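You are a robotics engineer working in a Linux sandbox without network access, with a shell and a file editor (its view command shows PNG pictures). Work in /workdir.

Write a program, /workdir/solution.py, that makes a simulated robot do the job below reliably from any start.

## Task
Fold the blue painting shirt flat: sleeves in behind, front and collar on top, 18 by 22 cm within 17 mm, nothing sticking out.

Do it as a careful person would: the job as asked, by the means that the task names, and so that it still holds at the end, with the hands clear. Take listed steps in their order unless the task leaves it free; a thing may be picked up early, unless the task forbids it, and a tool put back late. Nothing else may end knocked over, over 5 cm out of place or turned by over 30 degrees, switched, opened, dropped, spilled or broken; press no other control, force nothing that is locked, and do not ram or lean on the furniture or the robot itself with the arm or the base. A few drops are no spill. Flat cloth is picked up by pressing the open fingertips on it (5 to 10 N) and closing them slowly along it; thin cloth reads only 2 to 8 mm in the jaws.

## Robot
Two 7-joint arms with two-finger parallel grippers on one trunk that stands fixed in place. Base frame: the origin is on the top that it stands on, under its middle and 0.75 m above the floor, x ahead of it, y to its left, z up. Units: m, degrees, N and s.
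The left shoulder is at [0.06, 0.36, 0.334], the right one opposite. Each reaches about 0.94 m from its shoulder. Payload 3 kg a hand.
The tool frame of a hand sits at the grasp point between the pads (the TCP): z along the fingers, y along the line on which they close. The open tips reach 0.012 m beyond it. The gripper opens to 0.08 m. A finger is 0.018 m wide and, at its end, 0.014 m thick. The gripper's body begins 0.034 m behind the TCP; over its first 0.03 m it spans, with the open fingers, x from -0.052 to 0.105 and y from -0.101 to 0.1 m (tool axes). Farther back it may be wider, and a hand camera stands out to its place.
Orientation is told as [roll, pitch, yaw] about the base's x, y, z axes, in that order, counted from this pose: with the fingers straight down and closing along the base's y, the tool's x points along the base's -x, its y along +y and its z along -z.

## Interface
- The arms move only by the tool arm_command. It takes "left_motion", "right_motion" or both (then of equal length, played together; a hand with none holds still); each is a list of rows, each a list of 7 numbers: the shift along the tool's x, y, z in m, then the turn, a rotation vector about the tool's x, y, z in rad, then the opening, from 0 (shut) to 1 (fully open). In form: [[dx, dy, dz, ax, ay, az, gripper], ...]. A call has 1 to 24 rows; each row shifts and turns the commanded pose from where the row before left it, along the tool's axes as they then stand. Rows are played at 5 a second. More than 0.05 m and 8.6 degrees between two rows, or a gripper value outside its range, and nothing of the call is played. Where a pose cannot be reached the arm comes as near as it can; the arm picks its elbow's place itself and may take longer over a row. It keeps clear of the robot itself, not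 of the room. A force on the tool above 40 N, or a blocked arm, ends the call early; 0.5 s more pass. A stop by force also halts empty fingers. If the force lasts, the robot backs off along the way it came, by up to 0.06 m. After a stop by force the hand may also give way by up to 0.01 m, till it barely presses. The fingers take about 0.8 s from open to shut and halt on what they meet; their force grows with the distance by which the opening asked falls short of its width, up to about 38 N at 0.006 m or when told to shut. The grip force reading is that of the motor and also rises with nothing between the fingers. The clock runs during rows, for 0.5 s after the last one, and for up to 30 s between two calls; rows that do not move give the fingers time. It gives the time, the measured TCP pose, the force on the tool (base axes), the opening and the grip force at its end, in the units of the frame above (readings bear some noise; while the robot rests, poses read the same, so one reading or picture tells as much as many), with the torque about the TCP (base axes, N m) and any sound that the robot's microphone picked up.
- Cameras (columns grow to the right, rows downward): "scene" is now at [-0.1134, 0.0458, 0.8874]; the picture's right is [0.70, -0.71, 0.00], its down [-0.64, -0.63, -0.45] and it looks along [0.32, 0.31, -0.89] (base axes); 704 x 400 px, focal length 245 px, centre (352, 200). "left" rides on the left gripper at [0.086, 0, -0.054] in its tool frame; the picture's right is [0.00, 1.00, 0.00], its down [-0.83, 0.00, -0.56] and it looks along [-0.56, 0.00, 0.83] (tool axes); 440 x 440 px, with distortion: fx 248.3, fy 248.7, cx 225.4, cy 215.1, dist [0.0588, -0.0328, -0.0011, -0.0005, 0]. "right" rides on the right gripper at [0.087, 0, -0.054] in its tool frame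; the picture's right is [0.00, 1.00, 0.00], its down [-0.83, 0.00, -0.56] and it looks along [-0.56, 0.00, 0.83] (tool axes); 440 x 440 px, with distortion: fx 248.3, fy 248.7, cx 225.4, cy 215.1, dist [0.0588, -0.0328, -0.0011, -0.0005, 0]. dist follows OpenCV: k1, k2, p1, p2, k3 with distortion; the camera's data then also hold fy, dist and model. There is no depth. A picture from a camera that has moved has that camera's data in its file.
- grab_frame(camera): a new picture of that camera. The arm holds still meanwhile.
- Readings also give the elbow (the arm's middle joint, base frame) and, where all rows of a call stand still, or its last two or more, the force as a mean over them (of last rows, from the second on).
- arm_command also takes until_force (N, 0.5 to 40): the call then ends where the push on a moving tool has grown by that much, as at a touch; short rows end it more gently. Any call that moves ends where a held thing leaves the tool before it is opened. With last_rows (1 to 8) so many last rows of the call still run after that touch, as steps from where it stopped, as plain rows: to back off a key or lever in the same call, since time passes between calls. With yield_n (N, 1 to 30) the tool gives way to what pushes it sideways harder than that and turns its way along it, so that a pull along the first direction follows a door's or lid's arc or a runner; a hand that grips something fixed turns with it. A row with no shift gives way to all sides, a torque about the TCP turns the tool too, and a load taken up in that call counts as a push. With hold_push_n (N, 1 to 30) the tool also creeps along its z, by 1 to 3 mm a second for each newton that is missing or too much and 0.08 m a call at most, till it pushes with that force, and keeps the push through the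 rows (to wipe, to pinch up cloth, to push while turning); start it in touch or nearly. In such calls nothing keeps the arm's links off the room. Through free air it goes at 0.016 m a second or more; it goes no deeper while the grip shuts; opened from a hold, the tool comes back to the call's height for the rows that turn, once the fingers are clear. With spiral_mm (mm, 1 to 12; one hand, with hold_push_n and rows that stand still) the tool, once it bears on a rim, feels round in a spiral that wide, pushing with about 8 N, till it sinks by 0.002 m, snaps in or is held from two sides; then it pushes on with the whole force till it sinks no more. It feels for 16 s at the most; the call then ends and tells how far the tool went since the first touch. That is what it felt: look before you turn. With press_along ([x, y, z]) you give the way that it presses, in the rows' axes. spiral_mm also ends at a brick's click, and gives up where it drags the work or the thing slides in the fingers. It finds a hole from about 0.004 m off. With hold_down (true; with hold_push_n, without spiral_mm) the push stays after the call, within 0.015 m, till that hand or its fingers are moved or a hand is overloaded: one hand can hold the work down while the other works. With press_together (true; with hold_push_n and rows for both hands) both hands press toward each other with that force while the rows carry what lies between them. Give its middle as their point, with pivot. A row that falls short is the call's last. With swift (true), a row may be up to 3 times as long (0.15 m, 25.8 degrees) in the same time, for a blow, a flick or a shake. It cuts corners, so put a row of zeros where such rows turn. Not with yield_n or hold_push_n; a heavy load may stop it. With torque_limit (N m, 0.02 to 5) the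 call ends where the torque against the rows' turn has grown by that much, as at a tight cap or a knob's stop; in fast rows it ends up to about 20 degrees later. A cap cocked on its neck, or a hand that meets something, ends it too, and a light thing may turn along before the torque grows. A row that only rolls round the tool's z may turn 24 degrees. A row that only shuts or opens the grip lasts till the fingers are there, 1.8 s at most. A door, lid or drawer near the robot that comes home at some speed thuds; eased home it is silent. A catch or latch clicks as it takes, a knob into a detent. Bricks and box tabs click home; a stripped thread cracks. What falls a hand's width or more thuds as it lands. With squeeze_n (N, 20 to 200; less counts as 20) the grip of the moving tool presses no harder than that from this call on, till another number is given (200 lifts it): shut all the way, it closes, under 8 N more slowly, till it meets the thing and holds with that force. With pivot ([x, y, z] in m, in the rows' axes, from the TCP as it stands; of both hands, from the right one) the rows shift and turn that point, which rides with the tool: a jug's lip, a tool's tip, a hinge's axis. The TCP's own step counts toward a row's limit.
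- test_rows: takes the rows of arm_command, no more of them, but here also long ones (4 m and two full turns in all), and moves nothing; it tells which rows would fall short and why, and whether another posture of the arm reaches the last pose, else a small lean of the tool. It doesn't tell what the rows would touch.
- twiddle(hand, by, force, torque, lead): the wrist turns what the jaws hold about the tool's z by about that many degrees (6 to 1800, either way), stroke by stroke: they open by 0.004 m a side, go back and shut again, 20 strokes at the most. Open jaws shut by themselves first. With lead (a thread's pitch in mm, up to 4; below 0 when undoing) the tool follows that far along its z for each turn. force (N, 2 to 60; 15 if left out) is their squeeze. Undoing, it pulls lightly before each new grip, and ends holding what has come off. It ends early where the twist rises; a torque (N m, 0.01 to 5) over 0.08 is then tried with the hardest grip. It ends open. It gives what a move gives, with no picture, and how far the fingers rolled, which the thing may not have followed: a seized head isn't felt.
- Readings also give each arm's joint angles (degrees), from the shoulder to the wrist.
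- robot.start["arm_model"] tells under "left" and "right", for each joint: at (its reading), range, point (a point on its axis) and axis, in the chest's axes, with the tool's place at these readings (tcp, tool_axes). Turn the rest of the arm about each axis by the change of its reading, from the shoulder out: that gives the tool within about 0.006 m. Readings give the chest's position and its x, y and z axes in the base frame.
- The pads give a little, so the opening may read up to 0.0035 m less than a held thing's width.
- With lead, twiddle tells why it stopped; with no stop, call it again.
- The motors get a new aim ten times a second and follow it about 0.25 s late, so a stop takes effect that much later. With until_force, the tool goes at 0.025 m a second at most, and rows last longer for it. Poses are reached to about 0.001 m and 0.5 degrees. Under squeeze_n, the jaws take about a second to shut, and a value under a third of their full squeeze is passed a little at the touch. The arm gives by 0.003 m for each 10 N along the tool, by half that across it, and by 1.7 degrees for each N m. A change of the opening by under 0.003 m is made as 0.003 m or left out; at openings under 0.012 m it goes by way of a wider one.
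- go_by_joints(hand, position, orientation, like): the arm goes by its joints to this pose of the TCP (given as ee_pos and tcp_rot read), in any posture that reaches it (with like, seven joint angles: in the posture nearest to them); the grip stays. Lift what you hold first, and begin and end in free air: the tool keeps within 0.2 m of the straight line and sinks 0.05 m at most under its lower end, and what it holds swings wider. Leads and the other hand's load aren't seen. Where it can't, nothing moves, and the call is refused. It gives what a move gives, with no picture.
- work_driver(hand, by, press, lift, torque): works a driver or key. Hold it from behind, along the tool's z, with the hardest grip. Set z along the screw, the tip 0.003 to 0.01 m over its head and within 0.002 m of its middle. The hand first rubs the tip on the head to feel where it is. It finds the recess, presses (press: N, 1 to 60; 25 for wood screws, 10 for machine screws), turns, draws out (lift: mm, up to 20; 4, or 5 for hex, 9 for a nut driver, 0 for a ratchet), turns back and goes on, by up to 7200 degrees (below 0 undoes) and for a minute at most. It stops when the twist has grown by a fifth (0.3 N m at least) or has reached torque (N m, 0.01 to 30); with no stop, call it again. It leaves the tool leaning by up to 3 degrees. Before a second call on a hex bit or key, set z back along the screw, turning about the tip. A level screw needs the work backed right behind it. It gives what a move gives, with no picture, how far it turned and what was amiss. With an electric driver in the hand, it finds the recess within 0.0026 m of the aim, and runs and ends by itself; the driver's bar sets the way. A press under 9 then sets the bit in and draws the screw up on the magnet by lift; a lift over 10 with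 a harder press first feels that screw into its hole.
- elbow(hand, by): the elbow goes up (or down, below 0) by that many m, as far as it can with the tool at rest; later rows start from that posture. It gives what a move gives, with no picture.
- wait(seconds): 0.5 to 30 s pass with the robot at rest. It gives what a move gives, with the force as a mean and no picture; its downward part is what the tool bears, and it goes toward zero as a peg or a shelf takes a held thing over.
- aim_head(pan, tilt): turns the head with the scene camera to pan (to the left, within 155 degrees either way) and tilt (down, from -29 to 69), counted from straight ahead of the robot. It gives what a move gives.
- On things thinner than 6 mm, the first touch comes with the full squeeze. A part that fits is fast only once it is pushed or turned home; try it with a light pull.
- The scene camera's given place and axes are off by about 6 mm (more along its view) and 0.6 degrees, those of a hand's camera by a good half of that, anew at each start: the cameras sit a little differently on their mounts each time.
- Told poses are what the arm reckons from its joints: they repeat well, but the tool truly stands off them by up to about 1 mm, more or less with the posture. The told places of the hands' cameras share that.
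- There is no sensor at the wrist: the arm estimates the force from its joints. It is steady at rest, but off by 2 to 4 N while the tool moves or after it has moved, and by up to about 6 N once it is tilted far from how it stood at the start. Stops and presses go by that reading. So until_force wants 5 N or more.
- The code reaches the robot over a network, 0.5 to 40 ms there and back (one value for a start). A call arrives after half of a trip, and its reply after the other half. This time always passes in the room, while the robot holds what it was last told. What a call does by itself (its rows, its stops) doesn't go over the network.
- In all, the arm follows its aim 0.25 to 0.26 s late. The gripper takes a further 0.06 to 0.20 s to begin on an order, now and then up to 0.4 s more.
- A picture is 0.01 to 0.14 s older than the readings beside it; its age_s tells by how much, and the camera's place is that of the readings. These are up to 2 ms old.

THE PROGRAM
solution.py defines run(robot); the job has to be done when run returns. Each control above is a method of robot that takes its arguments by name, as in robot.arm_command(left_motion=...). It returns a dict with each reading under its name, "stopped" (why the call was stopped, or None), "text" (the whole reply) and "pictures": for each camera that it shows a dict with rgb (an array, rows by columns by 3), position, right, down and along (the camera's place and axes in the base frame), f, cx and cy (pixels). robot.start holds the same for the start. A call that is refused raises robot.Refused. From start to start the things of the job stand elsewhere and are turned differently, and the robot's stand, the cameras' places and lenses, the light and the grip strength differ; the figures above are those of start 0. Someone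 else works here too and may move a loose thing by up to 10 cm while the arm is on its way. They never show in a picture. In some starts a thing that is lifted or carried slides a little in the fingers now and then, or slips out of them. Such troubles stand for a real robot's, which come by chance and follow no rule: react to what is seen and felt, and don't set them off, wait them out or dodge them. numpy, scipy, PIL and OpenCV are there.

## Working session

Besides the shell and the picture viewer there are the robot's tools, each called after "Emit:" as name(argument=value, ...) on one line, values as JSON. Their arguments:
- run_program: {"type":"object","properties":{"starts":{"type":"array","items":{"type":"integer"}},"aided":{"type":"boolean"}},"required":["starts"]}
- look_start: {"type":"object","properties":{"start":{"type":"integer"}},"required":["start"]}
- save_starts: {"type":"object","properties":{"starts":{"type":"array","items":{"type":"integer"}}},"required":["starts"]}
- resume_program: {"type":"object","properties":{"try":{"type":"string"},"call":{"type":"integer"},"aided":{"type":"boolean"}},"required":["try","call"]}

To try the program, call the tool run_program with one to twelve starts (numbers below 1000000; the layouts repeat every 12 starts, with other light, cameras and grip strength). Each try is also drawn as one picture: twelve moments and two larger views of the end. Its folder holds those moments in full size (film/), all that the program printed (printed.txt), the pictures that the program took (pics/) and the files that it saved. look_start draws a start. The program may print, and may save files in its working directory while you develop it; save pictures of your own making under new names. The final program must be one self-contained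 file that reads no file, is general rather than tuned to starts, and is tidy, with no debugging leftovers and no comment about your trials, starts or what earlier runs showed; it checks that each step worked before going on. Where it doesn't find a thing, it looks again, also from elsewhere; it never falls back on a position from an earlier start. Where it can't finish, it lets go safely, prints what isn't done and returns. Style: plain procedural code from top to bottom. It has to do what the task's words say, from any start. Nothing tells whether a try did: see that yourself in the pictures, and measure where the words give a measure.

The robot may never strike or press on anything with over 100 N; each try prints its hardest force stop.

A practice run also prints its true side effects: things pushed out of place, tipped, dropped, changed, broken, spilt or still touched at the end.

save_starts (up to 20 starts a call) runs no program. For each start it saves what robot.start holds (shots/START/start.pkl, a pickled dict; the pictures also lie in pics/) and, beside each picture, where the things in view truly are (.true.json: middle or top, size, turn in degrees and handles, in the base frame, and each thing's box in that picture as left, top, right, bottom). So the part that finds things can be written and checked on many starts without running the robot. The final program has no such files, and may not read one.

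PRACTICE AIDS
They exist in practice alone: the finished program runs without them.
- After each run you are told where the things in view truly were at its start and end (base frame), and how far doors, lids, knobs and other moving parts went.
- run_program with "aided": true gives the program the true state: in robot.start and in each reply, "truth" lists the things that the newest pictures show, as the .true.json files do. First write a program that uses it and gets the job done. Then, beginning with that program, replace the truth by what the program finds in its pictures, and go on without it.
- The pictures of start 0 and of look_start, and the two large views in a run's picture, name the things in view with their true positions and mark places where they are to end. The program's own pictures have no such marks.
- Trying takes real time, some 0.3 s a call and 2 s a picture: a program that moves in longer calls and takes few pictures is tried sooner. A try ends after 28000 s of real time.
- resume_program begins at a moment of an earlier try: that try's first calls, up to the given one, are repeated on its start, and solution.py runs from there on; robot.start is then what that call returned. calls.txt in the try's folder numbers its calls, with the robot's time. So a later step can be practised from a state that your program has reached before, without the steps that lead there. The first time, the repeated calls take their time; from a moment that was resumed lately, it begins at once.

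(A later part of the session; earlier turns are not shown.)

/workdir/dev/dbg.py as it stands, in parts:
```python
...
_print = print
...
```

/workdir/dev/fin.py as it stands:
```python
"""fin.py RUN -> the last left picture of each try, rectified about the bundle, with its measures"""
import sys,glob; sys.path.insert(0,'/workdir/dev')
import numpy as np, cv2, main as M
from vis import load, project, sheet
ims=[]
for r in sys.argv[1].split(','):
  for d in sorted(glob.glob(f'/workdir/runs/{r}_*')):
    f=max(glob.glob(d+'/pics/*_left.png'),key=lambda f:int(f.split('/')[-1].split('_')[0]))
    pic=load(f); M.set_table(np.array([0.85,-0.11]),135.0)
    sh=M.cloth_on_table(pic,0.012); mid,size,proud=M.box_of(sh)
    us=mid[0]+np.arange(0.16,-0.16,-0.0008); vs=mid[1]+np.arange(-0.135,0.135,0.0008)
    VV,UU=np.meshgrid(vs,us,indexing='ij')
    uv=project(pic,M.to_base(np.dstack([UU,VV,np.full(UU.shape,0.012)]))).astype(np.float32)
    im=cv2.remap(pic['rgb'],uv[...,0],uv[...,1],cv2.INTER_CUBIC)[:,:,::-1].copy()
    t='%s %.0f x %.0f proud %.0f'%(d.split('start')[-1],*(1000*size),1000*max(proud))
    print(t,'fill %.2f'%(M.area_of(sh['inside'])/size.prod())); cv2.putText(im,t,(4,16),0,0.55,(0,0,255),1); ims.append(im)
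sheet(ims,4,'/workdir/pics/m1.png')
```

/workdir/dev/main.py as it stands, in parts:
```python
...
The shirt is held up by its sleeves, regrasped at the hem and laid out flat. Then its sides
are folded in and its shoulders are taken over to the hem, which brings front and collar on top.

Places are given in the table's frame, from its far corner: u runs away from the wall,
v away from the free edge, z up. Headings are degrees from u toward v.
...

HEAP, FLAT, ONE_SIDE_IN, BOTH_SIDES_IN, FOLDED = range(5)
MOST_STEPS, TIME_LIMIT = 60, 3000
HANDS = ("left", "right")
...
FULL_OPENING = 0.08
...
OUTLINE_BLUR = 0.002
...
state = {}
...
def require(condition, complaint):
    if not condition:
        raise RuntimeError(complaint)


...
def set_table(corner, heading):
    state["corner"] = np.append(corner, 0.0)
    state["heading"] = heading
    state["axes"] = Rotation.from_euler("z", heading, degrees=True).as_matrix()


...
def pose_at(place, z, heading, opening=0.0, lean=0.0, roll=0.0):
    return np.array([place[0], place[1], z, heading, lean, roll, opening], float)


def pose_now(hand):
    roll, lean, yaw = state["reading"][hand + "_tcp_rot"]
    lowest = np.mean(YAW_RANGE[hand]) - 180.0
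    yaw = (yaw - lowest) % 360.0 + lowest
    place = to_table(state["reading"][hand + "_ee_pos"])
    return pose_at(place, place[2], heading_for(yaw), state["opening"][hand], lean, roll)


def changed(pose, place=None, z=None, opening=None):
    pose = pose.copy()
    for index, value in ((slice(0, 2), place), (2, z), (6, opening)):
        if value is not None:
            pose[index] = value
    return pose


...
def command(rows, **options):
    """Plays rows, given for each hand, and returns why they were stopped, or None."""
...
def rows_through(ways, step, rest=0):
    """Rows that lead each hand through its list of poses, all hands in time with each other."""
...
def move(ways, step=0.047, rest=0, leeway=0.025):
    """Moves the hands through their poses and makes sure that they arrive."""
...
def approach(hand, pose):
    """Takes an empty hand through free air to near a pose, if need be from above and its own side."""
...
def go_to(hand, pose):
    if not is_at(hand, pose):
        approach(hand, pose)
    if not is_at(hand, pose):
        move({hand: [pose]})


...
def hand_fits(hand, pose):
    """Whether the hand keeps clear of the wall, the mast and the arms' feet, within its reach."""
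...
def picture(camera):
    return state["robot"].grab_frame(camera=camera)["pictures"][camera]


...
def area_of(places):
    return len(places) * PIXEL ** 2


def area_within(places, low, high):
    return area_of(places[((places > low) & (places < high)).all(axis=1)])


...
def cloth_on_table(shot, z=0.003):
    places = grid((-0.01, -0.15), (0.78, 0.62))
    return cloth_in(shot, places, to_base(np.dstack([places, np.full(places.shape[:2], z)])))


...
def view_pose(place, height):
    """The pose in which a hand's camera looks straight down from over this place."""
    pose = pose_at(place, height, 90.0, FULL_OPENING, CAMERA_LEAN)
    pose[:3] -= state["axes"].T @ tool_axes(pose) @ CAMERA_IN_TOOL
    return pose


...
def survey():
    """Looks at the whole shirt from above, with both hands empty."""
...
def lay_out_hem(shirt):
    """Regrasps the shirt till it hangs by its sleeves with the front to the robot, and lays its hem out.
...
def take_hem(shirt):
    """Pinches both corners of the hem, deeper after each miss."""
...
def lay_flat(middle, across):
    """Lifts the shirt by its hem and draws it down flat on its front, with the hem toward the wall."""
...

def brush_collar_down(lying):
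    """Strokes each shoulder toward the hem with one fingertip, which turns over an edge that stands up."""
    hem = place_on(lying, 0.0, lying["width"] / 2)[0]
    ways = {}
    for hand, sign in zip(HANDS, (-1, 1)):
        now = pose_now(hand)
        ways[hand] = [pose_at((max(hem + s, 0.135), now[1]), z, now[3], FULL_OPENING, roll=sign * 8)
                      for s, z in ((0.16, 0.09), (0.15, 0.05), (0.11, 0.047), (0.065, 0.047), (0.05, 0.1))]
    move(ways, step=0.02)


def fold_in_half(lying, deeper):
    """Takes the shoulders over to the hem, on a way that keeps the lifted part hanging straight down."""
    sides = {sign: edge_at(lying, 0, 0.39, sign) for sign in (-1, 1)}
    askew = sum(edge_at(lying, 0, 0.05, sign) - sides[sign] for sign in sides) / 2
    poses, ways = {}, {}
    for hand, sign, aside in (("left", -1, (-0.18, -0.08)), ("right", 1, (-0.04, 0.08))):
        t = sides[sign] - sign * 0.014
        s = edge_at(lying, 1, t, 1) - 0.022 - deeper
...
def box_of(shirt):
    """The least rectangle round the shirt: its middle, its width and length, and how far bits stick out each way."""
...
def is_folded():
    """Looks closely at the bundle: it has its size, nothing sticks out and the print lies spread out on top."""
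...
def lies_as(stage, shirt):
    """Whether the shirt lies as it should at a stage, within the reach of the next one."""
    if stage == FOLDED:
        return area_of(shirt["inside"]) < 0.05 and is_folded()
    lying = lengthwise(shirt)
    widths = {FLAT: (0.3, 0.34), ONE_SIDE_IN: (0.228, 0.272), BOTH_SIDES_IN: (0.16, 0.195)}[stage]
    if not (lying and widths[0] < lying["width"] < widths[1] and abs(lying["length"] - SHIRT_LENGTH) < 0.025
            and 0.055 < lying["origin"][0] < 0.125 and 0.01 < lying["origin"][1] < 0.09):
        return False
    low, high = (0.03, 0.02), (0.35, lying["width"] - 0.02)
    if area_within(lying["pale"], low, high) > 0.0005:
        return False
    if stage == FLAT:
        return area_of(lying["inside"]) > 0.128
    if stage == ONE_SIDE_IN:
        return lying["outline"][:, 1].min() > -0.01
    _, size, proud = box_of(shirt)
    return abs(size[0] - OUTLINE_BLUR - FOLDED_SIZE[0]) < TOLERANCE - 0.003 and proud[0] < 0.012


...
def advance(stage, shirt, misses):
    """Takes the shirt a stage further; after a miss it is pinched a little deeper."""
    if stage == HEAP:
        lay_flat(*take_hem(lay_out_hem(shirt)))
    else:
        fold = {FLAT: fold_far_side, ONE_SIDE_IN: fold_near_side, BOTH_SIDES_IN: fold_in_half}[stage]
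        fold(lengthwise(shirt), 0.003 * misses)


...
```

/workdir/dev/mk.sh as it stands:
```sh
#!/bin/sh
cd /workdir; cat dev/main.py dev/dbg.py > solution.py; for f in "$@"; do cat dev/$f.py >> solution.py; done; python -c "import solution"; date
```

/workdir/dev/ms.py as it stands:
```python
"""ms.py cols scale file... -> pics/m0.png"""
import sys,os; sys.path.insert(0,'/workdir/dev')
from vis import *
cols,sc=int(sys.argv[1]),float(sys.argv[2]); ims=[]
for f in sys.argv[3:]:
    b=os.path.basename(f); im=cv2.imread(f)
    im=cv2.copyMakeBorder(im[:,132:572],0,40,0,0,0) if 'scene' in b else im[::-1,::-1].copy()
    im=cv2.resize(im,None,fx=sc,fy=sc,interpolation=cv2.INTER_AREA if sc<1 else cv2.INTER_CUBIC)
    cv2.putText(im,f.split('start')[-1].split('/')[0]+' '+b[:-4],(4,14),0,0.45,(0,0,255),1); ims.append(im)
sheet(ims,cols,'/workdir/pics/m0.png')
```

View /workdir/pics/m1.png

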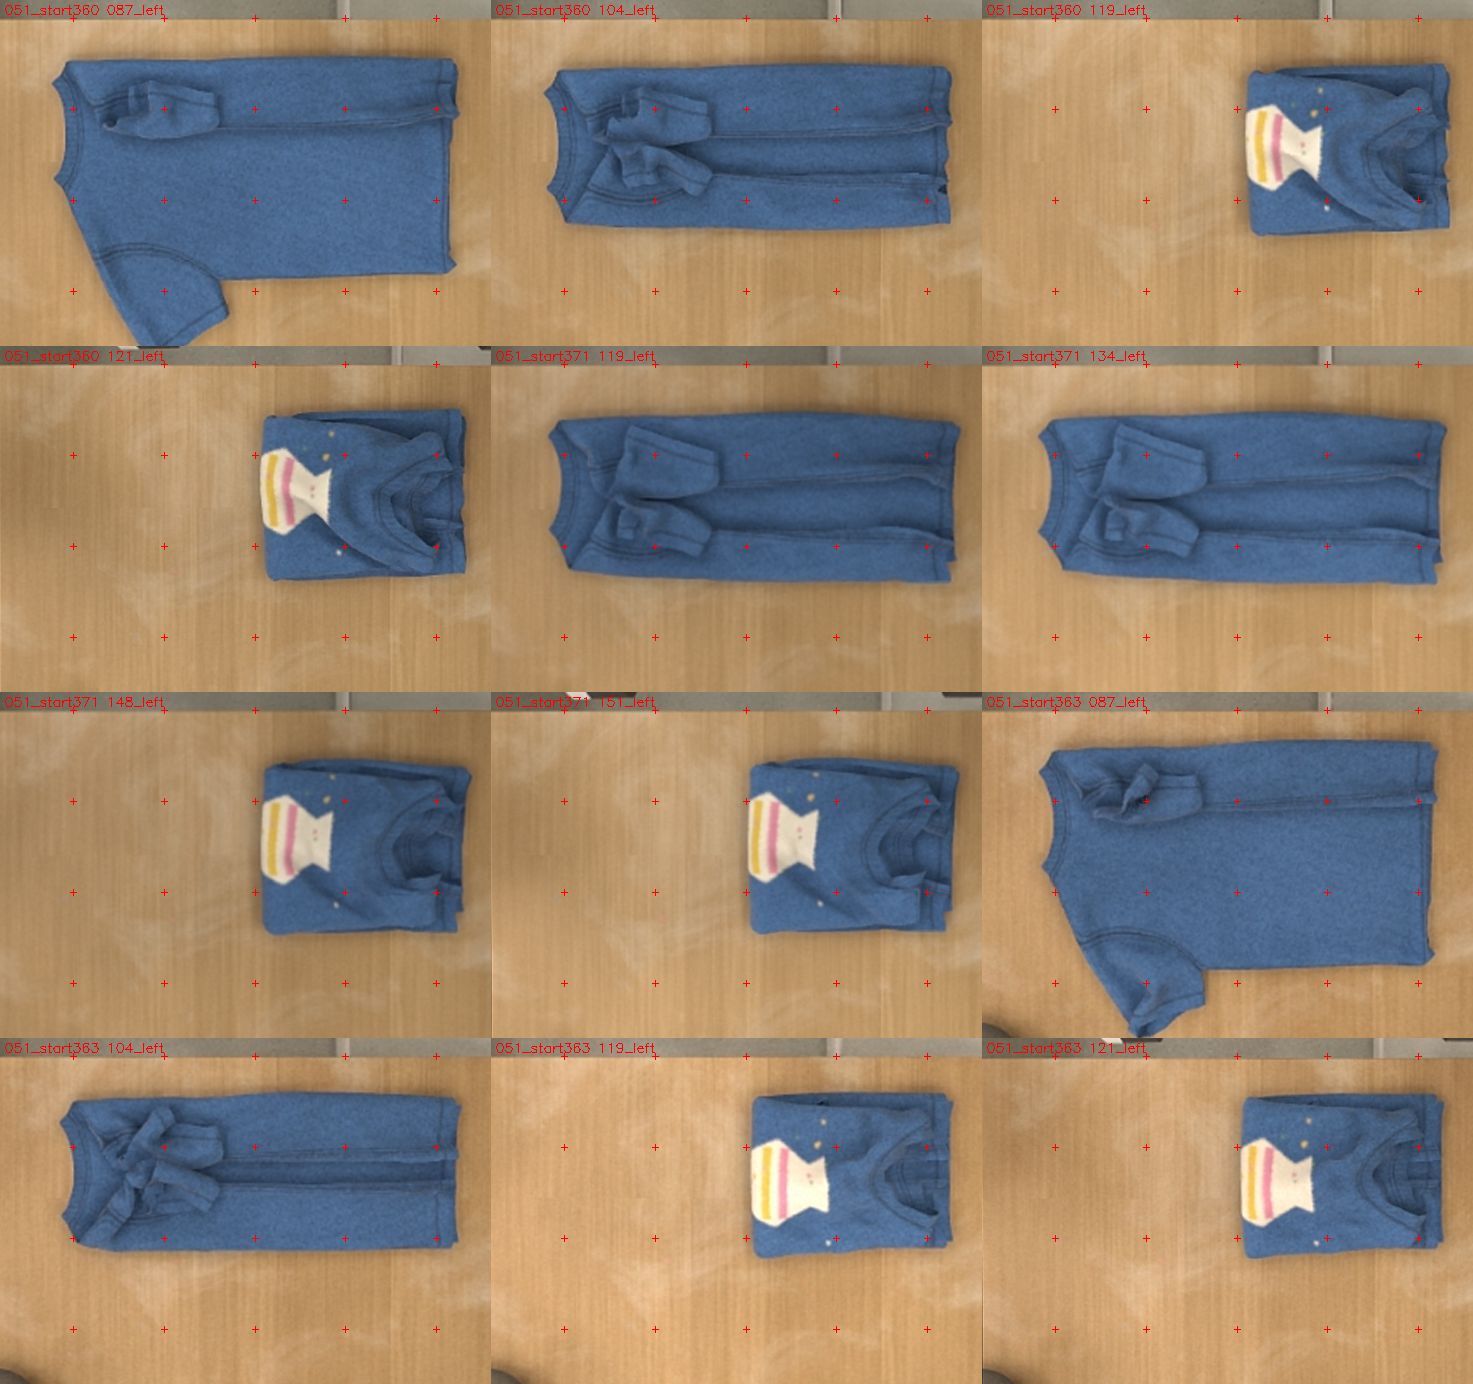

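```bash
cd /workdir && cat > dev/pat1.py <<'EOF'

def top(tag):
    picture('left')
    t = state['truth']; c = np.array(t['corners'])[:, :2]
    _print(tag, 'top', t['top_z'], 'mid', t['centre'][2], np.round(1000 * np.linalg.norm(c - np.roll(c, 1, 0), axis=1)))

def _run(robot):
    state.update(robot=robot, reading=robot.start, opening={hand: FULL_OPENING for hand in HANDS})
    set_table(np.array([0.7380727878545882, -0.10716244964252442]), 134.86107914355532)
    shirt = cloth_on_table(picture('left'), 0.012)
    mid, size, _ = box_of(shirt); _print(mid, size)
    for du, dv in ((-0.03, 0), (0.03, 0), (0, 0.05)):
        go_to('left', view_pose(mid + (du, dv), 0.27)); top('view')
    for du in (-0.04, -0.015, 0.01, 0.035, 0.06, 0.085):
        pose = pose_at(mid + (du, 0), 0.07, 0, 0.05)
        go_to('left', changed(pose, z=0.08))
        for dv in (-0.02, 0.02):
            p = changed(pose, place=pose[:2] + (0, dv))
            move({'left': [p, changed(p, z=0.05)]})
            command(rows_through({'left': [changed(p, z=0.014)]}, 0.005), until_force=8)
            z = pose_now('left')[2]
            move({'left': [p]})
            top('pat %.3f %.3f z %.3f' % (du, dv, z))
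    for du, dv in ((-0.03, 0), (0.03, 0), (0, 0.05)):
        go_to('left', view_pose(mid + (du, dv), 0.27)); top('view')
EOF
sh dev/mk.sh pat1
```

```text
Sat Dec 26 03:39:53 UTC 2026
```

Emit:
resume_program(try="051_start360", call=95, aided=true)

```text
start 360: the program ran to its end; ended at 332 s after 88 calls; force stops 0; side effects: none; picture: runs/054_start360/film.png
truly, at the start (base frame, m): blue painting shirt middle [0.295, 0.14, 0.022], its own corners (two of the hem, then the upper outer ends) [[0.301, 0.196, 0.003], [0.298, 0.134, 0.002], [0.225, 0.143, 0.001], [0.416, 0.12, 0.002]], the middle of its top edge [0.302, 0.083, 0.002], 22% lying open
truly, at the end (base frame, m): blue painting shirt middle [0.5, -0.067, 0.011], its own corners (two of the hem, then the upper outer ends) [[0.601, -0.134, 0.023], [0.556, -0.172, 0.016], [0.454, -0.11, 0.009], [0.523, -0.019, 0.01]], the middle of its top edge [0.557, -0.132, 0.006], 27% lying open
[0.179785   0.14264212] [0.18024605 0.21854127]
view top 0.046 mid 0.015 [212. 177. 210. 165.]
view top 0.046 mid 0.015 [212. 177. 210. 165.]
view top 0.046 mid 0.015 [212. 177. 210. 165.]
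pat -0.040 -0.020 z 0.022 top 0.043 mid 0.014 [213. 178. 211. 165.]
pat -0.040 0.020 z 0.022 top 0.043 mid 0.014 [214. 180. 212. 165.]
pat -0.015 -0.020 z 0.022 top 0.04 mid 0.013 [215. 180. 212. 165.]
pat -0.015 0.020 z 0.023 top 0.039 mid 0.013 [216. 180. 213. 165.]
pat 0.010 -0.020 z 0.024 top 0.036 mid 0.013 [216. 180. 210. 167.]
pat 0.010 0.020 z 0.024 top 0.036 mid 0.013 [217. 180. 211. 167.]
pat 0.035 -0.020 z 0.024 top 0.034 mid 0.012 [216. 181. 211. 166.]
pat 0.035 0.020 z 0.024 top 0.033 mid 0.012 [216. 181. 211. 166.]
pat 0.060 -0.020 z 0.023 top 0.033 mid 0.012 [216. 181. 211. 166.]
pat 0.060 0.020 z 0.024 top 0.033 mid 0.012 [217. 181. 211. 167.]
pat 0.085 -0.020 z 0.023 top 0.033 mid 0.011 [217. 181. 211. 165.]
pat 0.085 0.020 z 0.023 top 0.033 mid 0.011 [219. 181. 211. 166.]
view top 0.033 mid 0.011 [219. 181. 211. 166.]
view top 0.033 mid 0.011 [219. 181. 211. 166.]
view top 0.033 mid 0.011 [219. 181. 211. 166.]
FINAL  [0.18  0.219] 0.033
```

```bash
cd /workdir && f=($(ls runs/054_start360/pics/*_left.png | sort -V)); echo ${f[@]##*/}; n=${#f[@]}; python dev/ms.py 3 1.2 ${f[2]} ${f[3]} ${f[4]} ${f[$((n-3))]} ${f[$((n-2))]} ${f[$((n-1))]}; grep -v truth runs/054_start360/log.txt | sed -n 1,30p
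```

```text
123_left.png 124_left.png 127_left.png 130_left.png 134_left.png 142_left.png 146_left.png 154_left.png 158_left.png 166_left.png 170_left.png 177_left.png 182_left.png 189_left.png 193_left.png 201_left.png 205_left.png 209_left.png 213_left.png 217_left.png
TABLE [0.7380727878545882, -0.10716244964252442] 134.86107914355532
BOX [0.1802 0.2185] [0.0012 0.0035] pale 0.0053
238.8/  2 swing | l 0.220 0.101 0.178 90 F[0 1 0] w80.0 g0 J[ 30  19  11 118  -5  44] e0.63 
240.4/  3 n=5  | l 0.150 0.102 0.177 90 F[1 0 0] w80.0 g0 J[15 36 22 95 24 60] e0.58 
242.2/  4 n=6  | l 0.220 0.102 0.177 90 F[ 1 -2  0] w80.0 g0 J[ 31  19  10 118  -5  43] e0.63 
243.7/  5 n=5  | l 0.210 0.102 0.176 90 F[ 1  1 -1] w80.0 g0 J[ 14  27  21 109  29  58] e0.61 
245.7/  6 n=6  | l 0.220 0.103 0.177 90 F[1 0 0] w80.0 g0 J[ 31  19  10 118  -4  43] e0.63 
246.5/  6 swing | l 0.220 0.152 0.177 90 F[ 2  1 -2] w80.0 g0 J[ 35  19  11 118  -5  43] e0.63 
248.1/  7 n=5  | l 0.180 0.151 0.178 90 F[-1  0  1] w80.0 g0 J[ 17  30  22 105  28  56] e0.60 
249.8/  8 n=6  | l 0.220 0.151 0.177 90 F[ 1 -1  0] w80.0 g0 J[ 35  19  10 118  -5  43] e0.63 
252.7/ 10 swing | l 0.220 0.143 0.150 -0 F[0 0 0] w80.0 g0 J[ 33  22  12 119  -6  40] e0.62 
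253.8/ 10 n=3  | l 0.140 0.143 0.080 -0 F[ 1  0 -1] w50.1 g0 J[ 36  41  10  98 -10  42] e0.54 
254.7/ 12 n=2  | l 0.139 0.123 0.050 -0 F[0 0 0] w50.1 g0 J[ 35  44   9  97 -10  39] e0.53 
257.1/ 21 n=8 until_force | l 0.138 0.122 0.022 0 F[-1  0  2] w50.1 g0 J[ 35  48   8  96 -11  37] e0.52 
258.1/ 24 n=2  | l 0.142 0.122 0.068 0 F[ 0 -1 -2] w50.1 g0 J[34 42 10 99 -9 40] e0.54 
259.3/ 27 n=2  | l 0.139 0.163 0.051 0 F[ 0  0 -1] w50.1 g0 J[ 37  44  10  98 -10  39] e0.53 
261.6/ 34 n=8 until_force | l 0.139 0.163 0.022 -0 F[-1  0  2] w50.1 g0 J[ 38  48   9  96 -11  36] e0.52 
262.6/ 36 n=2  | l 0.141 0.162 0.068 0 F[ 1  0 -1] w50.1 g0 J[ 38  42  10  98 -10  41] e0.54 
263.9/ 38 n=4  | l 0.220 0.163 0.150 0 F[ 0 -1 -2] w50.1 g0 J[ 34  22  12 119  -7  40] e0.62 
264.7/ 38 swing | l 0.220 0.143 0.150 -0 F[-1 -3  0] w50.1 g0 J[ 33  22  12 119  -7  40] e0.62 
265.7/ 39 n=2  | l 0.164 0.142 0.081 0 F[0 0 0] w50.1 g0 J[ 35  37  10 105 -10  39] e0.55 
266.6/ 40 n=2  | l 0.165 0.123 0.049 0 F[0 0 0] w50.1 g0 J[ 34  41   9 104 -10  36] e0.54 
268.9/ 46 n=8 until_force | l 0.164 0.123 0.022 0 F[0 0 2] w50.1 g0 J[ 34  44   8 103 -11  33] e0.53 
269.8/ 49 n=2  | l 0.166 0.122 0.068 0 F[ 0  0 -2] w50.1 g0 J[ 33  38  10 105 -10  37] e0.55 
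271.0/ 50 n=2  | l 0.165 0.163 0.051 0 F[ 0 -1  0] w50.1 g0 J[ 37  41  10 104 -11  36] e0.54 
273.3/ 56 n=8 until_force | l 0.164 0.163 0.023 0 F[0 2 4] w50.1 g0 J[ 37  44   9 103 -11  34] e0.53 
274.1/ 59 n=1  | l 0.165 0.162 0.069 -0 F[ 0 -1 -1] w50.1 g0 J[ 36  39  10 105 -10  38] e0.55 
275.3/ 60 n=3  | l 0.221 0.162 0.150 0 F[ 1  0 -2] w50.1 g0 J[ 34  22  13 119  -7  40] e0.62 
276.1/ 60 swing | l 0.220 0.143 0.150 -0 F[ 0 -1 -1] w50.1 g0 J[ 32  22  12 118  -7  41] e0.62 
277.1/ 61 n=2  | l 0.189 0.142 0.081 -0 F[1 0 0] w50.1 g0 J[ 36  34   9 111  -9  35] e0.57 
```

View /workdir/pics/m0.png

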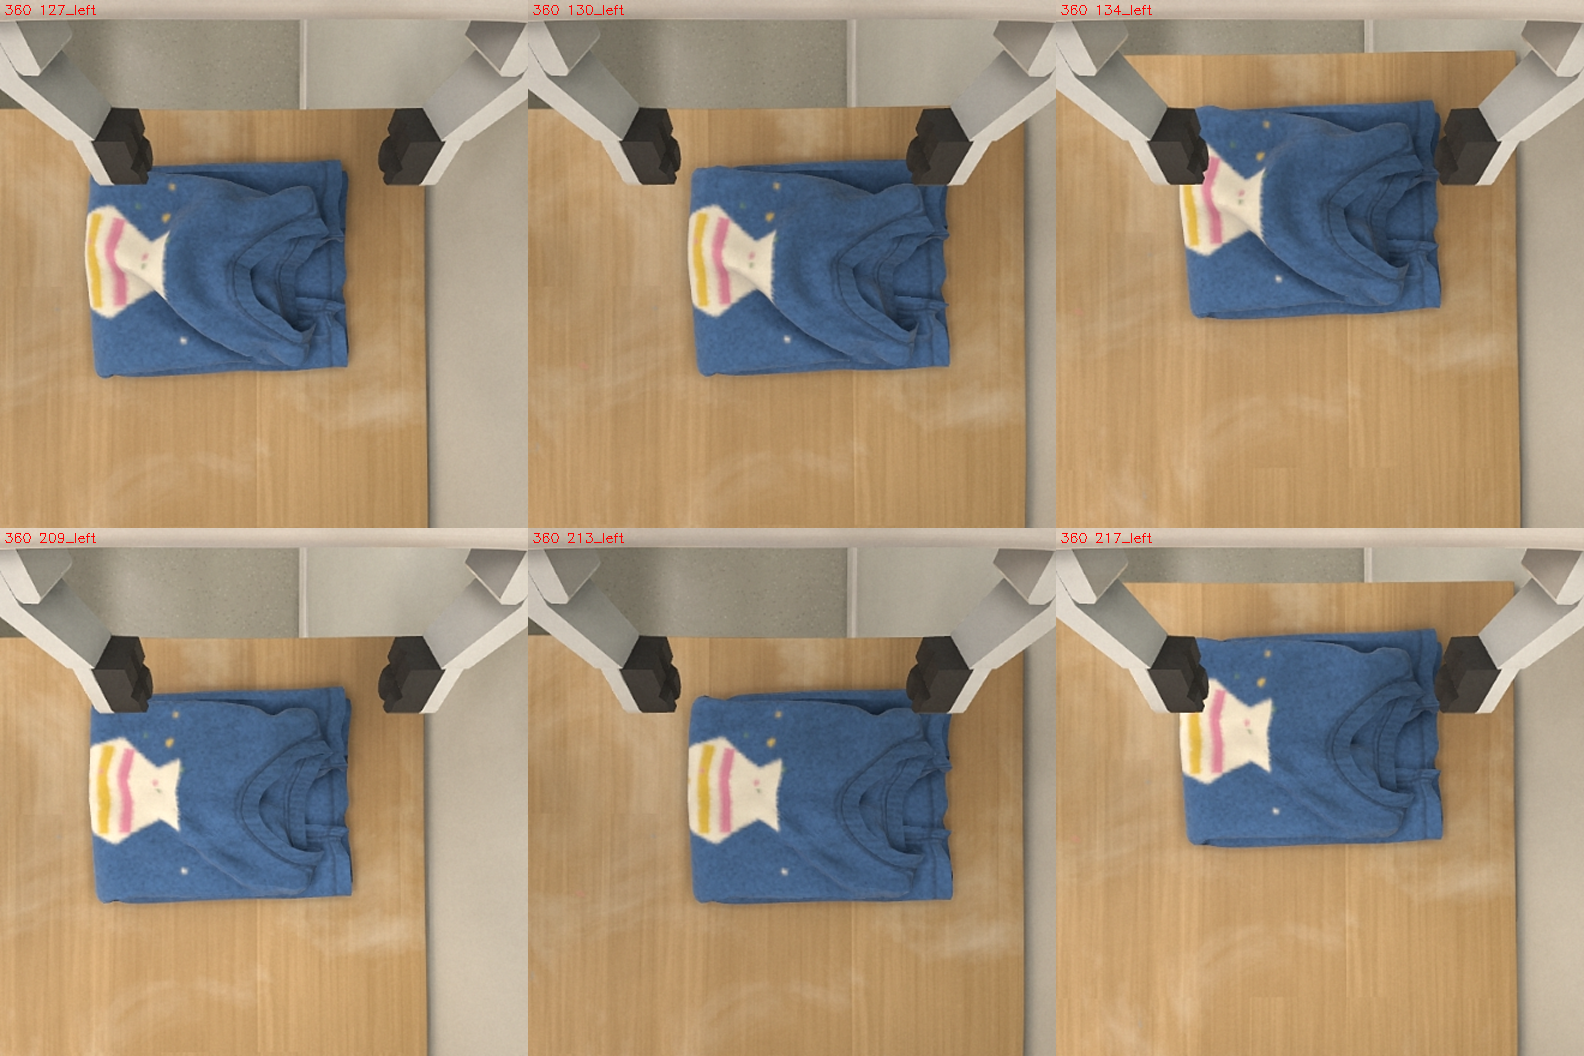

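```bash
cd /workdir && cp dev/main.py dev/main_051.py && python - <<'EOF'
p='/workdir/dev/main.py'
s=open(p).read()
def rep(a,b):
    global s
    assert s.count(a)==1,a
    s=s.replace(a,b)
rep('''are folded in and its shoulders are taken over to the hem, which brings front and collar on top.
''','''are folded in and its shoulders are taken over to the hem, which brings front and collar on top.
Last, the bundle is patted flat.
''')
rep("HEAP, FLAT, ONE_SIDE_IN, BOTH_SIDES_IN, FOLDED = range(5)","HEAP, FLAT, ONE_SIDE_IN, BOTH_SIDES_IN, HALVED, FOLDED = range(6)")
rep('''    brush_collar_down(lying)


# ---------------------------------------------------------------- checking
''','''    brush_collar_down(lying)


def pat_flat(shirt):
    """Presses the bundle down with the open fingertips, from the collar to the crease, which settles its bulges."""
    middle = box_of(shirt)[0]
    poses = [pose_at(middle + (along, across), 0.05, 0.0, 0.05)
             for along in np.linspace(-0.07, 0.08, 6) for across in (-0.02, 0.02)]
    poses = [pose for pose in poses if hand_fits("left", pose)]
    require(poses, "the bundle is out of reach")
    approach("left", poses[0])
    for pose in poses:
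        move({"left": [changed(pose_now("left"), z=0.08), changed(pose, z=0.08), pose]})
        command(rows_through({"left": [changed(pose, z=0.014)]}, 0.005), until_force=8)


# ---------------------------------------------------------------- checking
''')
rep('''    if stage == FOLDED:
        return area_of(shirt["inside"]) < 0.05 and is_folded()
''','''    if stage >= HALVED:
        return area_of(shirt["inside"]) < 0.05 and (stage == HALVED or is_folded())
''')
rep('''        lay_flat(*take_hem(lay_out_hem(shirt)))
    else:
''','''        lay_flat(*take_hem(lay_out_hem(shirt)))
    elif stage == HALVED:
        pat_flat(shirt)
    else:
''')
open(p,'w').write(s)
EOF
cat > dev/pat2.py <<'EOF'

def top(tag):
    shirt = cloth_on_table(picture('left'), 0.012)
    t = state['truth']; c = np.array(t['corners'])[:, :2]
    mid, size, proud = box_of(shirt)
    _print(tag, 'top', t['top_z'], 'mid', t['centre'][2], np.round(1000 * np.linalg.norm(c - np.roll(c, 1, 0), axis=1)), np.round(1000 * (size - OUTLINE_BLUR)), np.round(1000 * np.array(proud)), 'pale %.4f' % area_within(shirt["pale"], mid - (0.1, 0.07), mid + (0.1, 0.07)), state['reading']['clock'])

def _run(robot):
    state.update(robot=robot, reading=robot.start, opening={hand: FULL_OPENING for hand in HANDS})
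    set_table(np.array(TABLE[:2]), TABLE[2])
    top('before')
    for _ in range(2):
        pat_flat(survey())
        survey()
        top(is_folded())
EOF
echo "TABLE = [0.7321993251944195, -0.10285858011427337, 135.18263439574162]" > dev/tb.py; sh dev/mk.sh pat2 tb
```

```text
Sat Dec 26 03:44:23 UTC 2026
```

Emit:
resume_program(try="051_start371", call=120, aided=true)

```text
start 371: the program ran to its end; ended at 404 s after 67 calls; force stops 0; side effects: none; picture: runs/055_start371/film.png
truly, at the start (base frame, m): blue painting shirt middle [0.302, 0.081, 0.022], its own corners (two of the hem, then the upper outer ends) [[0.314, 0.135, 0.003], [0.304, 0.074, 0.002], [0.233, 0.092, 0.001], [0.42, 0.047, 0.002]], the middle of its top edge [0.302, 0.023, 0.002], 22% lying open
truly, at the end (base frame, m): blue painting shirt middle [0.497, -0.07, 0.011], its own corners (two of the hem, then the upper outer ends) [[0.596, -0.139, 0.01], [0.543, -0.185, 0.025], [0.47, -0.1, 0.012], [0.523, 0.011, 0.011]], the middle of its top edge [0.567, -0.124, 0.005], 29% lying open
before top 0.037 mid 0.014 [202. 177. 216. 171.] [186. 222.] [2. 5.] pale 0.0041 294.6
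True top 0.031 mid 0.011 [209. 180. 219. 167.] [185. 224.] [2. 6.] pale 0.0041 350.5
True top 0.031 mid 0.011 [209. 181. 220. 166.] [185. 224.] [1. 5.] pale 0.0042 403.5
FINAL  [0.187 0.226] 0.031
```

```bash
cd /workdir && cat > dev/pat3.py <<'EOF'

def top(tag):
    t = state['truth']; c = np.array(t['corners'])[:, :2]
    _print(tag, 'top', t['top_z'], 'mid', t['centre'][2], np.round(1000 * np.linalg.norm(c - np.roll(c, 1, 0), axis=1)))

_pat_flat = pat_flat
def pat_flat(shirt):
    top('halved')
    _pat_flat(shirt)
_is_folded = is_folded
def is_folded():
    r = _is_folded()
    top('%s %s %s' % (r, np.round(1000 * (state['box'][1] - OUTLINE_BLUR)), np.round(1000 * np.array(state['box'][2]))))
    return r
EOF
sh dev/mk.sh pat3
```

```text
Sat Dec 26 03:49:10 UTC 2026
```

Emit:
run_program(starts=[480,481,482,483,484,485,486,487,488,489,490,491], aided=true)

```text
start 480: the program ran to its end; ended at 324 s after 135 calls; force stops 0; side effects: none; picture: runs/056_start480/film.png
truly, at the start (base frame, m): blue painting shirt middle [0.295, 0.14, 0.022], its own corners (two of the hem, then the upper outer ends) [[0.301, 0.196, 0.003], [0.298, 0.134, 0.002], [0.225, 0.143, 0.001], [0.416, 0.12, 0.002]], the middle of its top edge [0.302, 0.083, 0.002], 22% lying open
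truly, at the end (base frame, m): blue painting shirt middle [0.495, -0.069, 0.011], its own corners (two of the hem, then the upper outer ends) [[0.604, -0.121, 0.02], [0.554, -0.185, 0.01], [0.418, -0.092, 0.009], [0.537, -0.029, 0.009]], the middle of its top edge [0.551, -0.139, 0.006], 28% lying open
Trying again: the near side could not be picked up
halved top 0.041 mid 0.014 [212. 163. 213. 177.]
True [184. 219.] [3. 2.] top 0.031 mid 0.011 [218. 165. 217. 173.]
The shirt is folded.
FINAL 0 Sf 1 2 miss 2 3 4 5 [0.186 0.221] 0.031

start 481: the program ran to its end; ended at 279 s after 123 calls; force stops 0; side effects: none; picture: runs/056_start481/film.png
truly, at the start (base frame, m): blue painting shirt middle [0.315, 0.122, 0.022], its own corners (two of the hem, then the upper outer ends) [[0.333, 0.174, 0.003], [0.317, 0.115, 0.002], [0.248, 0.14, 0.001], [0.429, 0.075, 0.002]], the middle of its top edge [0.31, 0.064, 0.002], 22% lying open
truly, at the end (base frame, m): blue painting shirt middle [0.498, -0.066, 0.011], its own corners (two of the hem, then the upper outer ends) [[0.599, -0.119, 0.02], [0.559, -0.168, 0.013], [0.474, -0.097, 0.01], [0.527, -0.043, 0.009]], the middle of its top edge [0.565, -0.123, 0.006], 27% lying open
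halved top 0.046 mid 0.015 [205. 171. 211. 173.]
True [181. 219.] [1. 1.] top 0.031 mid 0.011 [208. 172. 212. 172.]
The shirt is folded.
FINAL 0 Sf 1 2 3 4 5 [0.183 0.221] 0.031

start 482: the program ran to its end; ended at 282 s after 123 calls; force stops 0; side effects: none; picture: runs/056_start482/film.png
truly, at the start (base frame, m): blue painting shirt middle [0.251, 0.139, 0.022], its own corners (two of the hem, then the upper outer ends) [[0.287, 0.182, 0.003], [0.25, 0.132, 0.002], [0.195, 0.181, 0.001], [0.339, 0.054, 0.002]], the middle of its top edge [0.224, 0.088, 0.002], 22% lying open
truly, at the end (base frame, m): blue painting shirt middle [0.504, -0.05, 0.012], its own corners (two of the hem, then the upper outer ends) [[0.617, -0.11, 0.009], [0.579, -0.137, 0.011], [0.46, -0.098, 0.01], [0.509, 0.037, 0.009]], the middle of its top edge [0.581, -0.107, 0.008], 28% lying open
halved top 0.042 mid 0.015 [201. 175. 209. 173.]
True [185. 221.] [3. 3.] top 0.037 mid 0.012 [205. 176. 209. 170.]
The shirt is folded.
FINAL 0 Sf 1 2 3 4 5 [0.187 0.223] 0.037

start 483: the program ran to its end; ended at 277 s after 122 calls; force stops 0; side effects: none; picture: runs/056_start483/film.png
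truly, at the start (base frame, m): blue painting shirt middle [0.298, 0.084, 0.022], its own corners (two of the hem, then the upper outer ends) [[0.317, 0.136, 0.003], [0.3, 0.077, 0.002], [0.231, 0.103, 0.001], [0.411, 0.035, 0.002]], the middle of its top edge [0.292, 0.026, 0.002], 22% lying open
truly, at the end (base frame, m): blue painting shirt middle [0.477, -0.096, 0.011], its own corners (two of the hem, then the upper outer ends) [[0.567, -0.158, 0.009], [0.528, -0.19, 0.007], [0.461, -0.115, 0.007], [0.518, -0.048, 0.009]], the middle of its top edge [0.542, -0.167, 0.008], 26% lying open
halved top 0.041 mid 0.014 [208. 172. 207. 175.]
True [183. 214.] [2. 2.] top 0.032 mid 0.011 [211. 172. 209. 174.]
The shirt is folded.
FINAL 0 Sf 1 2 3 4 5 [0.185 0.216] 0.032

start 484: the program ran to its end; ended at 275 s after 124 calls; force stops 1, the hardest at 40 N; side effects: none; picture: runs/056_start484/film.png
truly, at the start (base frame, m): blue painting shirt middle [0.165, 0.003, 0.022], its own corners (two of the hem, then the upper outer ends) [[0.175, 0.058, 0.003], [0.167, -0.004, 0.002], [0.095, 0.013, 0.001], [0.284, -0.028, 0.002]], the middle of its top edge [0.166, -0.055, 0.002], 22% lying open
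truly, at the end (base frame, m): blue painting shirt middle [0.441, -0.132, 0.012], its own corners (two of the hem, then the upper outer ends) [[0.55, -0.185, 0.01], [0.518, -0.2, 0.011], [0.412, -0.165, 0.008], [0.458, -0.092, 0.012]], the middle of its top edge [0.5, -0.206, 0.014], 27% lying open
halved top 0.038 mid 0.014 [205. 159. 218. 175.]
True [182. 214.] [1. 2.] top 0.032 mid 0.012 [207. 158. 217. 174.]
The shirt is folded.
FINAL 0 Sf 1 2 3 4 5 [0.184 0.216] 0.032

start 485: the program ran to its end; ended at 321 s after 136 calls; force stops 0; side effects: none; picture: runs/056_start485/film.png
truly, at the start (base frame, m): blue painting shirt middle [0.22, 0.077, 0.022], its own corners (two of the hem, then the upper outer ends) [[0.237, 0.13, 0.003], [0.221, 0.07, 0.002], [0.152, 0.095, 0.001], [0.334, 0.032, 0.002]], the middle of its top edge [0.215, 0.02, 0.002], 22% lying open
truly, at the end (base frame, m): blue painting shirt middle [0.47, -0.113, 0.011], its own corners (two of the hem, then the upper outer ends) [[0.566, -0.182, 0.018], [0.518, -0.225, 0.015], [0.424, -0.144, 0.009], [0.516, -0.07, 0.009]], the middle of its top edge [0.54, -0.174, 0.009], 28% lying open
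Trying again: the near side could not be picked up
halved top 0.038 mid 0.013 [209. 168. 209. 182.]
True [186. 219.] [1. 4.] top 0.032 mid 0.011 [213. 171. 209. 181.]
The shirt is folded.
FINAL 0 Sf 1 2 miss 2 3 4 5 [0.188 0.221] 0.032

start 486: the program ran to its end; ended at 296 s after 123 calls; force stops 0; side effects: none; picture: runs/056_start486/film.png
truly, at the start (base frame, m): blue painting shirt middle [0.241, 0.11, 0.022], its own corners (two of the hem, then the upper outer ends) [[0.254, 0.164, 0.003], [0.243, 0.103, 0.002], [0.172, 0.122, 0.001], [0.359, 0.074, 0.002]], the middle of its top edge [0.241, 0.052, 0.002], 22% lying open
truly, at the end (base frame, m): blue painting shirt middle [0.518, -0.066, 0.012], its own corners (two of the hem, then the upper outer ends) [[0.616, -0.125, 0.016], [0.589, -0.156, 0.017], [0.453, -0.096, 0.009], [0.554, -0.014, 0.009]], the middle of its top edge [0.589, -0.129, 0.006], 27% lying open
halved top 0.043 mid 0.014 [206. 170. 203. 173.]
True [180. 222.] [2. 3.] top 0.029 mid 0.012 [213. 176. 201. 173.]
The shirt is folded.
FINAL 0 Sf 1 2 3 4 5 [0.182 0.224] 0.029

start 487: the program ran to its end; ended at 337 s after 153 calls; force stops 0; side effects: none; picture: runs/056_start487/film.png
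truly, at the start (base frame, m): blue painting shirt middle [0.217, 0.022, 0.022], its own corners (two of the hem, then the upper outer ends) [[0.254, 0.064, 0.003], [0.216, 0.015, 0.002], [0.162, 0.066, 0.001], [0.303, -0.066, 0.002]], the middle of its top edge [0.189, -0.028, 0.002], 22% lying open
truly, at the end (base frame, m): blue painting shirt middle [0.439, -0.133, 0.011], its own corners (two of the hem, then the upper outer ends) [[0.54, -0.193, 0.01], [0.513, -0.219, 0.011], [0.365, -0.169, 0.017], [0.454, -0.087, 0.016]], the middle of its top edge [0.513, -0.198, 0.006], 26% lying open
halved top 0.043 mid 0.015 [197. 166. 204. 165.]
False [167. 214.] [1. 2.] top 0.032 mid 0.012 [203. 171. 205. 167.]
halved top 0.032 mid 0.012 [203. 171. 205. 167.]
True [169. 213.] [1. 2.] top 0.031 mid 0.011 [205. 174. 204. 167.]
The shirt is folded.
FINAL 0 Sf 1 2 3 4 4 5 [0.171 0.215] 0.031

start 488: the program ran to its end; ended at 287 s after 123 calls; force stops 0; side effects: none; picture: runs/056_start488/film.png
truly, at the start (base frame, m): blue painting shirt middle [0.251, 0.102, 0.022], its own corners (two of the hem, then the upper outer ends) [[0.247, 0.157, 0.003], [0.255, 0.096, 0.002], [0.181, 0.093, 0.001], [0.374, 0.102, 0.002]], the middle of its top edge [0.267, 0.046, 0.002], 22% lying open
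truly, at the end (base frame, m): blue painting shirt middle [0.519, -0.057, 0.012], its own corners (two of the hem, then the upper outer ends) [[0.609, -0.111, 0.009], [0.59, -0.137, 0.01], [0.434, -0.078, 0.011], [0.564, -0.037, 0.008]], the middle of its top edge [0.576, -0.142, 0.014], 25% lying open
halved top 0.042 mid 0.015 [165. 185. 169. 198.]
True [173. 212.] [1. 5.] top 0.033 mid 0.012 [158. 195. 168. 205.]
The shirt is folded.
FINAL 0 Sf 1 2 3 4 5 [0.175 0.214] 0.033

start 489: the program ran to its end; ended at 282 s after 123 calls; force stops 0; side effects: none; picture: runs/056_start489/film.png
truly, at the start (base frame, m): blue painting shirt middle [0.31, 0.127, 0.022], its own corners (two of the hem, then the upper outer ends) [[0.321, 0.181, 0.003], [0.312, 0.12, 0.002], [0.24, 0.138, 0.001], [0.428, 0.094, 0.002]], the middle of its top edge [0.311, 0.069, 0.002], 22% lying open
truly, at the end (base frame, m): blue painting shirt middle [0.508, -0.052, 0.012], its own corners (two of the hem, then the upper outer ends) [[0.607, -0.112, 0.012], [0.586, -0.14, 0.012], [0.437, -0.098, 0.011], [0.521, -0.031, 0.01]], the middle of its top edge [0.57, -0.121, 0.016], 26% lying open
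halved top 0.041 mid 0.014 [203. 158. 215. 171.]
True [174. 218.] [4. 2.] top 0.034 mid 0.012 [210. 170. 203. 169.]
The shirt is folded.
FINAL 0 Sf 1 2 3 4 5 [0.176 0.22 ] 0.034

start 490: the program ran to its end; ended at 288 s after 123 calls; force stops 0; side effects: none; picture: runs/056_start490/film.png
truly, at the start (base frame, m): blue painting shirt middle [0.246, 0.092, 0.022], its own corners (two of the hem, then the upper outer ends) [[0.274, 0.14, 0.003], [0.246, 0.085, 0.002], [0.184, 0.125, 0.001], [0.347, 0.022, 0.002]], the middle of its top edge [0.228, 0.037, 0.002], 22% lying open
truly, at the end (base frame, m): blue painting shirt middle [0.508, -0.067, 0.011], its own corners (two of the hem, then the upper outer ends) [[0.595, -0.134, 0.011], [0.559, -0.182, 0.011], [0.461, -0.088, 0.01], [0.549, -0.022, 0.009]], the middle of its top edge [0.576, -0.133, 0.013], 28% lying open
halved top 0.037 mid 0.014 [209. 173. 208. 177.]
True [180. 220.] [1. 3.] top 0.033 mid 0.011 [214. 174. 209. 175.]
The shirt is folded.
FINAL 0 Sf 1 2 3 4 5 [0.182 0.222] 0.033

start 491: the program ran to its end; ended at 284 s after 123 calls; force stops 0; side effects: none; picture: runs/056_start491/film.png
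truly, at the start (base frame, m): blue painting shirt middle [0.302, 0.081, 0.022], its own corners (two of the hem, then the upper outer ends) [[0.314, 0.135, 0.003], [0.304, 0.074, 0.002], [0.233, 0.092, 0.001], [0.42, 0.047, 0.002]], the middle of its top edge [0.302, 0.023, 0.002], 22% lying open
truly, at the end (base frame, m): blue painting shirt middle [0.506, -0.051, 0.011], its own corners (two of the hem, then the upper outer ends) [[0.608, -0.113, 0.014], [0.574, -0.145, 0.011], [0.451, -0.063, 0.014], [0.544, 0.035, 0.017]], the middle of its top edge [0.572, -0.118, 0.006], 27% lying open
halved top 0.042 mid 0.014 [213. 156. 213. 175.]
True [178. 220.] [2. 2.] top 0.032 mid 0.011 [220. 166. 204. 173.]
The shirt is folded.
FINAL 0 Sf 1 2 3 4 5 [0.18  0.222] 0.032
```

```bash
cd /workdir && cp dev/main.py solution.py && python dev/fin.py 056; grep -n -i -E "stop|above|force" runs/056_start484/log.txt | grep -v until_force | head; grep -n -B3 -A3 -i "40 N" runs/056_start484/log.txt | cut -c1-330 | head -20
```

```text
480 185 x 221 proud 4 fill 0.82
481 183 x 221 proud 1 fill 0.81
482 187 x 223 proud 3 fill 0.81
483 185 x 216 proud 2 fill 0.81
484 184 x 215 proud 1 fill 0.81
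485 188 x 220 proud 3 fill 0.81
486 182 x 224 proud 3 fill 0.81
487 171 x 215 proud 2 fill 0.80
488 175 x 214 proud 5 fill 0.77
489 176 x 220 proud 3 fill 0.81
490 182 x 222 proud 3 fill 0.81
491 179 x 221 proud 2 fill 0.82
65:132.6/413 n=11 hold_push_n | l 0.452 0.035 0.016 1 F[1 1 2] w2.6 g5 J[ 39  19   0 160 -12   0] e0.63 | r 0.116 0.066 0.015 1 F[1 0 0] w3.1 g8 J[ 22  32   2 129  -3  19] e0.21 stopped in row 7 (left hand): the force on the tool passed its limit at 40 N (the readings are from after the stop); the commanded pose is now the measured one
62-126.5/390 swing | r 0.220 0.067 0.150 1 F[ 0 -1  1] w29.9 g0 J[ 29  10   7 137  -2  34] e0.27 
63-127.9/392 n=4  | l 0.453 0.036 0.030 1 F[ 0  0 -2] w29.9 g0 J[ 38  16   2 161 -11   3] e0.64 | r 0.115 0.067 0.030 1 F[2 0 0] w29.9 g0 J[ 22  30   2 130  -3  20] e0.21 
64-129.5/397 n=4 until_force | l 0.452 0.035 0.015 1 F[1 0 2] w29.9 g0 J[ 39  19   0 160 -12   1] e0.63 | r 0.116 0.067 0.015 1 F[1 0 2] w29.9 g0 J[ 23  32   2 129  -3  19] e0.21 
65:132.6/413 n=11 hold_push_n | l 0.452 0.035 0.016 1 F[1 1 2] w2.6 g5 J[ 39  19   0 160 -12   0] e0.63 | r 0.116 0.066 0.015 1 F[1 0 0] w3.1 g8 J[ 22  32   2 129  -3  19] e0.21 stopped in row 7 (left hand): the force on the tool passed its limit at 40 N (the readings are from after the stop); the commanded pose is now the measu
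66-134.1/420 n=5 hold_push_n | l 0.451 0.035 0.015 1 F[ 1 -2  1] w2.6 g5 J[ 39  19   0 160 -12   0] e0.63 | r 0.116 0.066 0.014 1 F[1 0 5] w3.1 g8 J[ 23  32   2 128  -3  19] e0.21 
67-136.1/430 n=7  | l 0.443 -0.052 0.021 0 F[ 3  0 -1] w2.6 g5 J[ 23  19   2 156 -14   4] e0.64 | r 0.107 -0.014 0.020 -0 F[ 1 -3  0] w3.1 g8 J[ 25  40   2 112  -2  29] e0.21 
68-138.8/442 n=11  | l 0.442 0.112 0.030 -0 F[ 2  0 -1] w2.6 g5 J[ 41  17   7 158 -22   6] e0.64 | r 0.105 0.074 0.029 -0 F[1 0 0] w3.1 g8 J[ 22  30   1 130  -2  20] e0.21 
--
81-169.2/511 n=11 hold_push_n | l 0.430 0.323 0.015 -159 F[1 1 8] w3.1 g5 J[ 70  27   8 141 -16  12] e0.62 | r 0.102 0.274 0.014 1 F[-1 -1 15] w3.6 g15 J[ 12  19   0 161   8  -1] e0.20 
82-172.5/529 n=14  | l 0.434 0.129 0.027 -159 F[ 1 -1 -1] w2.9 g5 J[ 47  18   5 156 -15   5] e0.63 | r 0.105 0.145 0.027 1 F[0 0 0] w3.6 g15 J[ 25  24  -4 143   6  13] e0.22 
83-174.3/537 n=4  | l 0.434 0.128 0.097 -159 F[ 2  0 -2] w29.9 g0 J[ 41   3  14 160  -2  17] e0.71 | r 0.105 0.146 0.097 1 F[ 1  1 -2] w29.6 g0 J[ 27  12  -6 145   3  22] e0.24 
84:175.6/540 n=4  | r 0.220 0.146 0.151 0 F[ 2 -1 -1] w29.6 g0 J[ 36  -1  -1 152   0  29] e0.29 
85-178.7/541 swing | r 0.220 0.365 0.450 90 F[ 2  0 -1] w29.6 g0 J[ 20 -65   2 150   2  95] e0.41 
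86-179.8/542 n=3  | l 0.435 0.129 0.150 -159 F[2 0 0] w29.9 g0 J[ 42  -8  16 160   4  28] e0.77 
87-185.6/544 swing | l 0.340 0.028 0.388 90 F[ 1  0 -1] w29.9 g0 J[ 36 -12  -6 125  32  78] e0.79 
```

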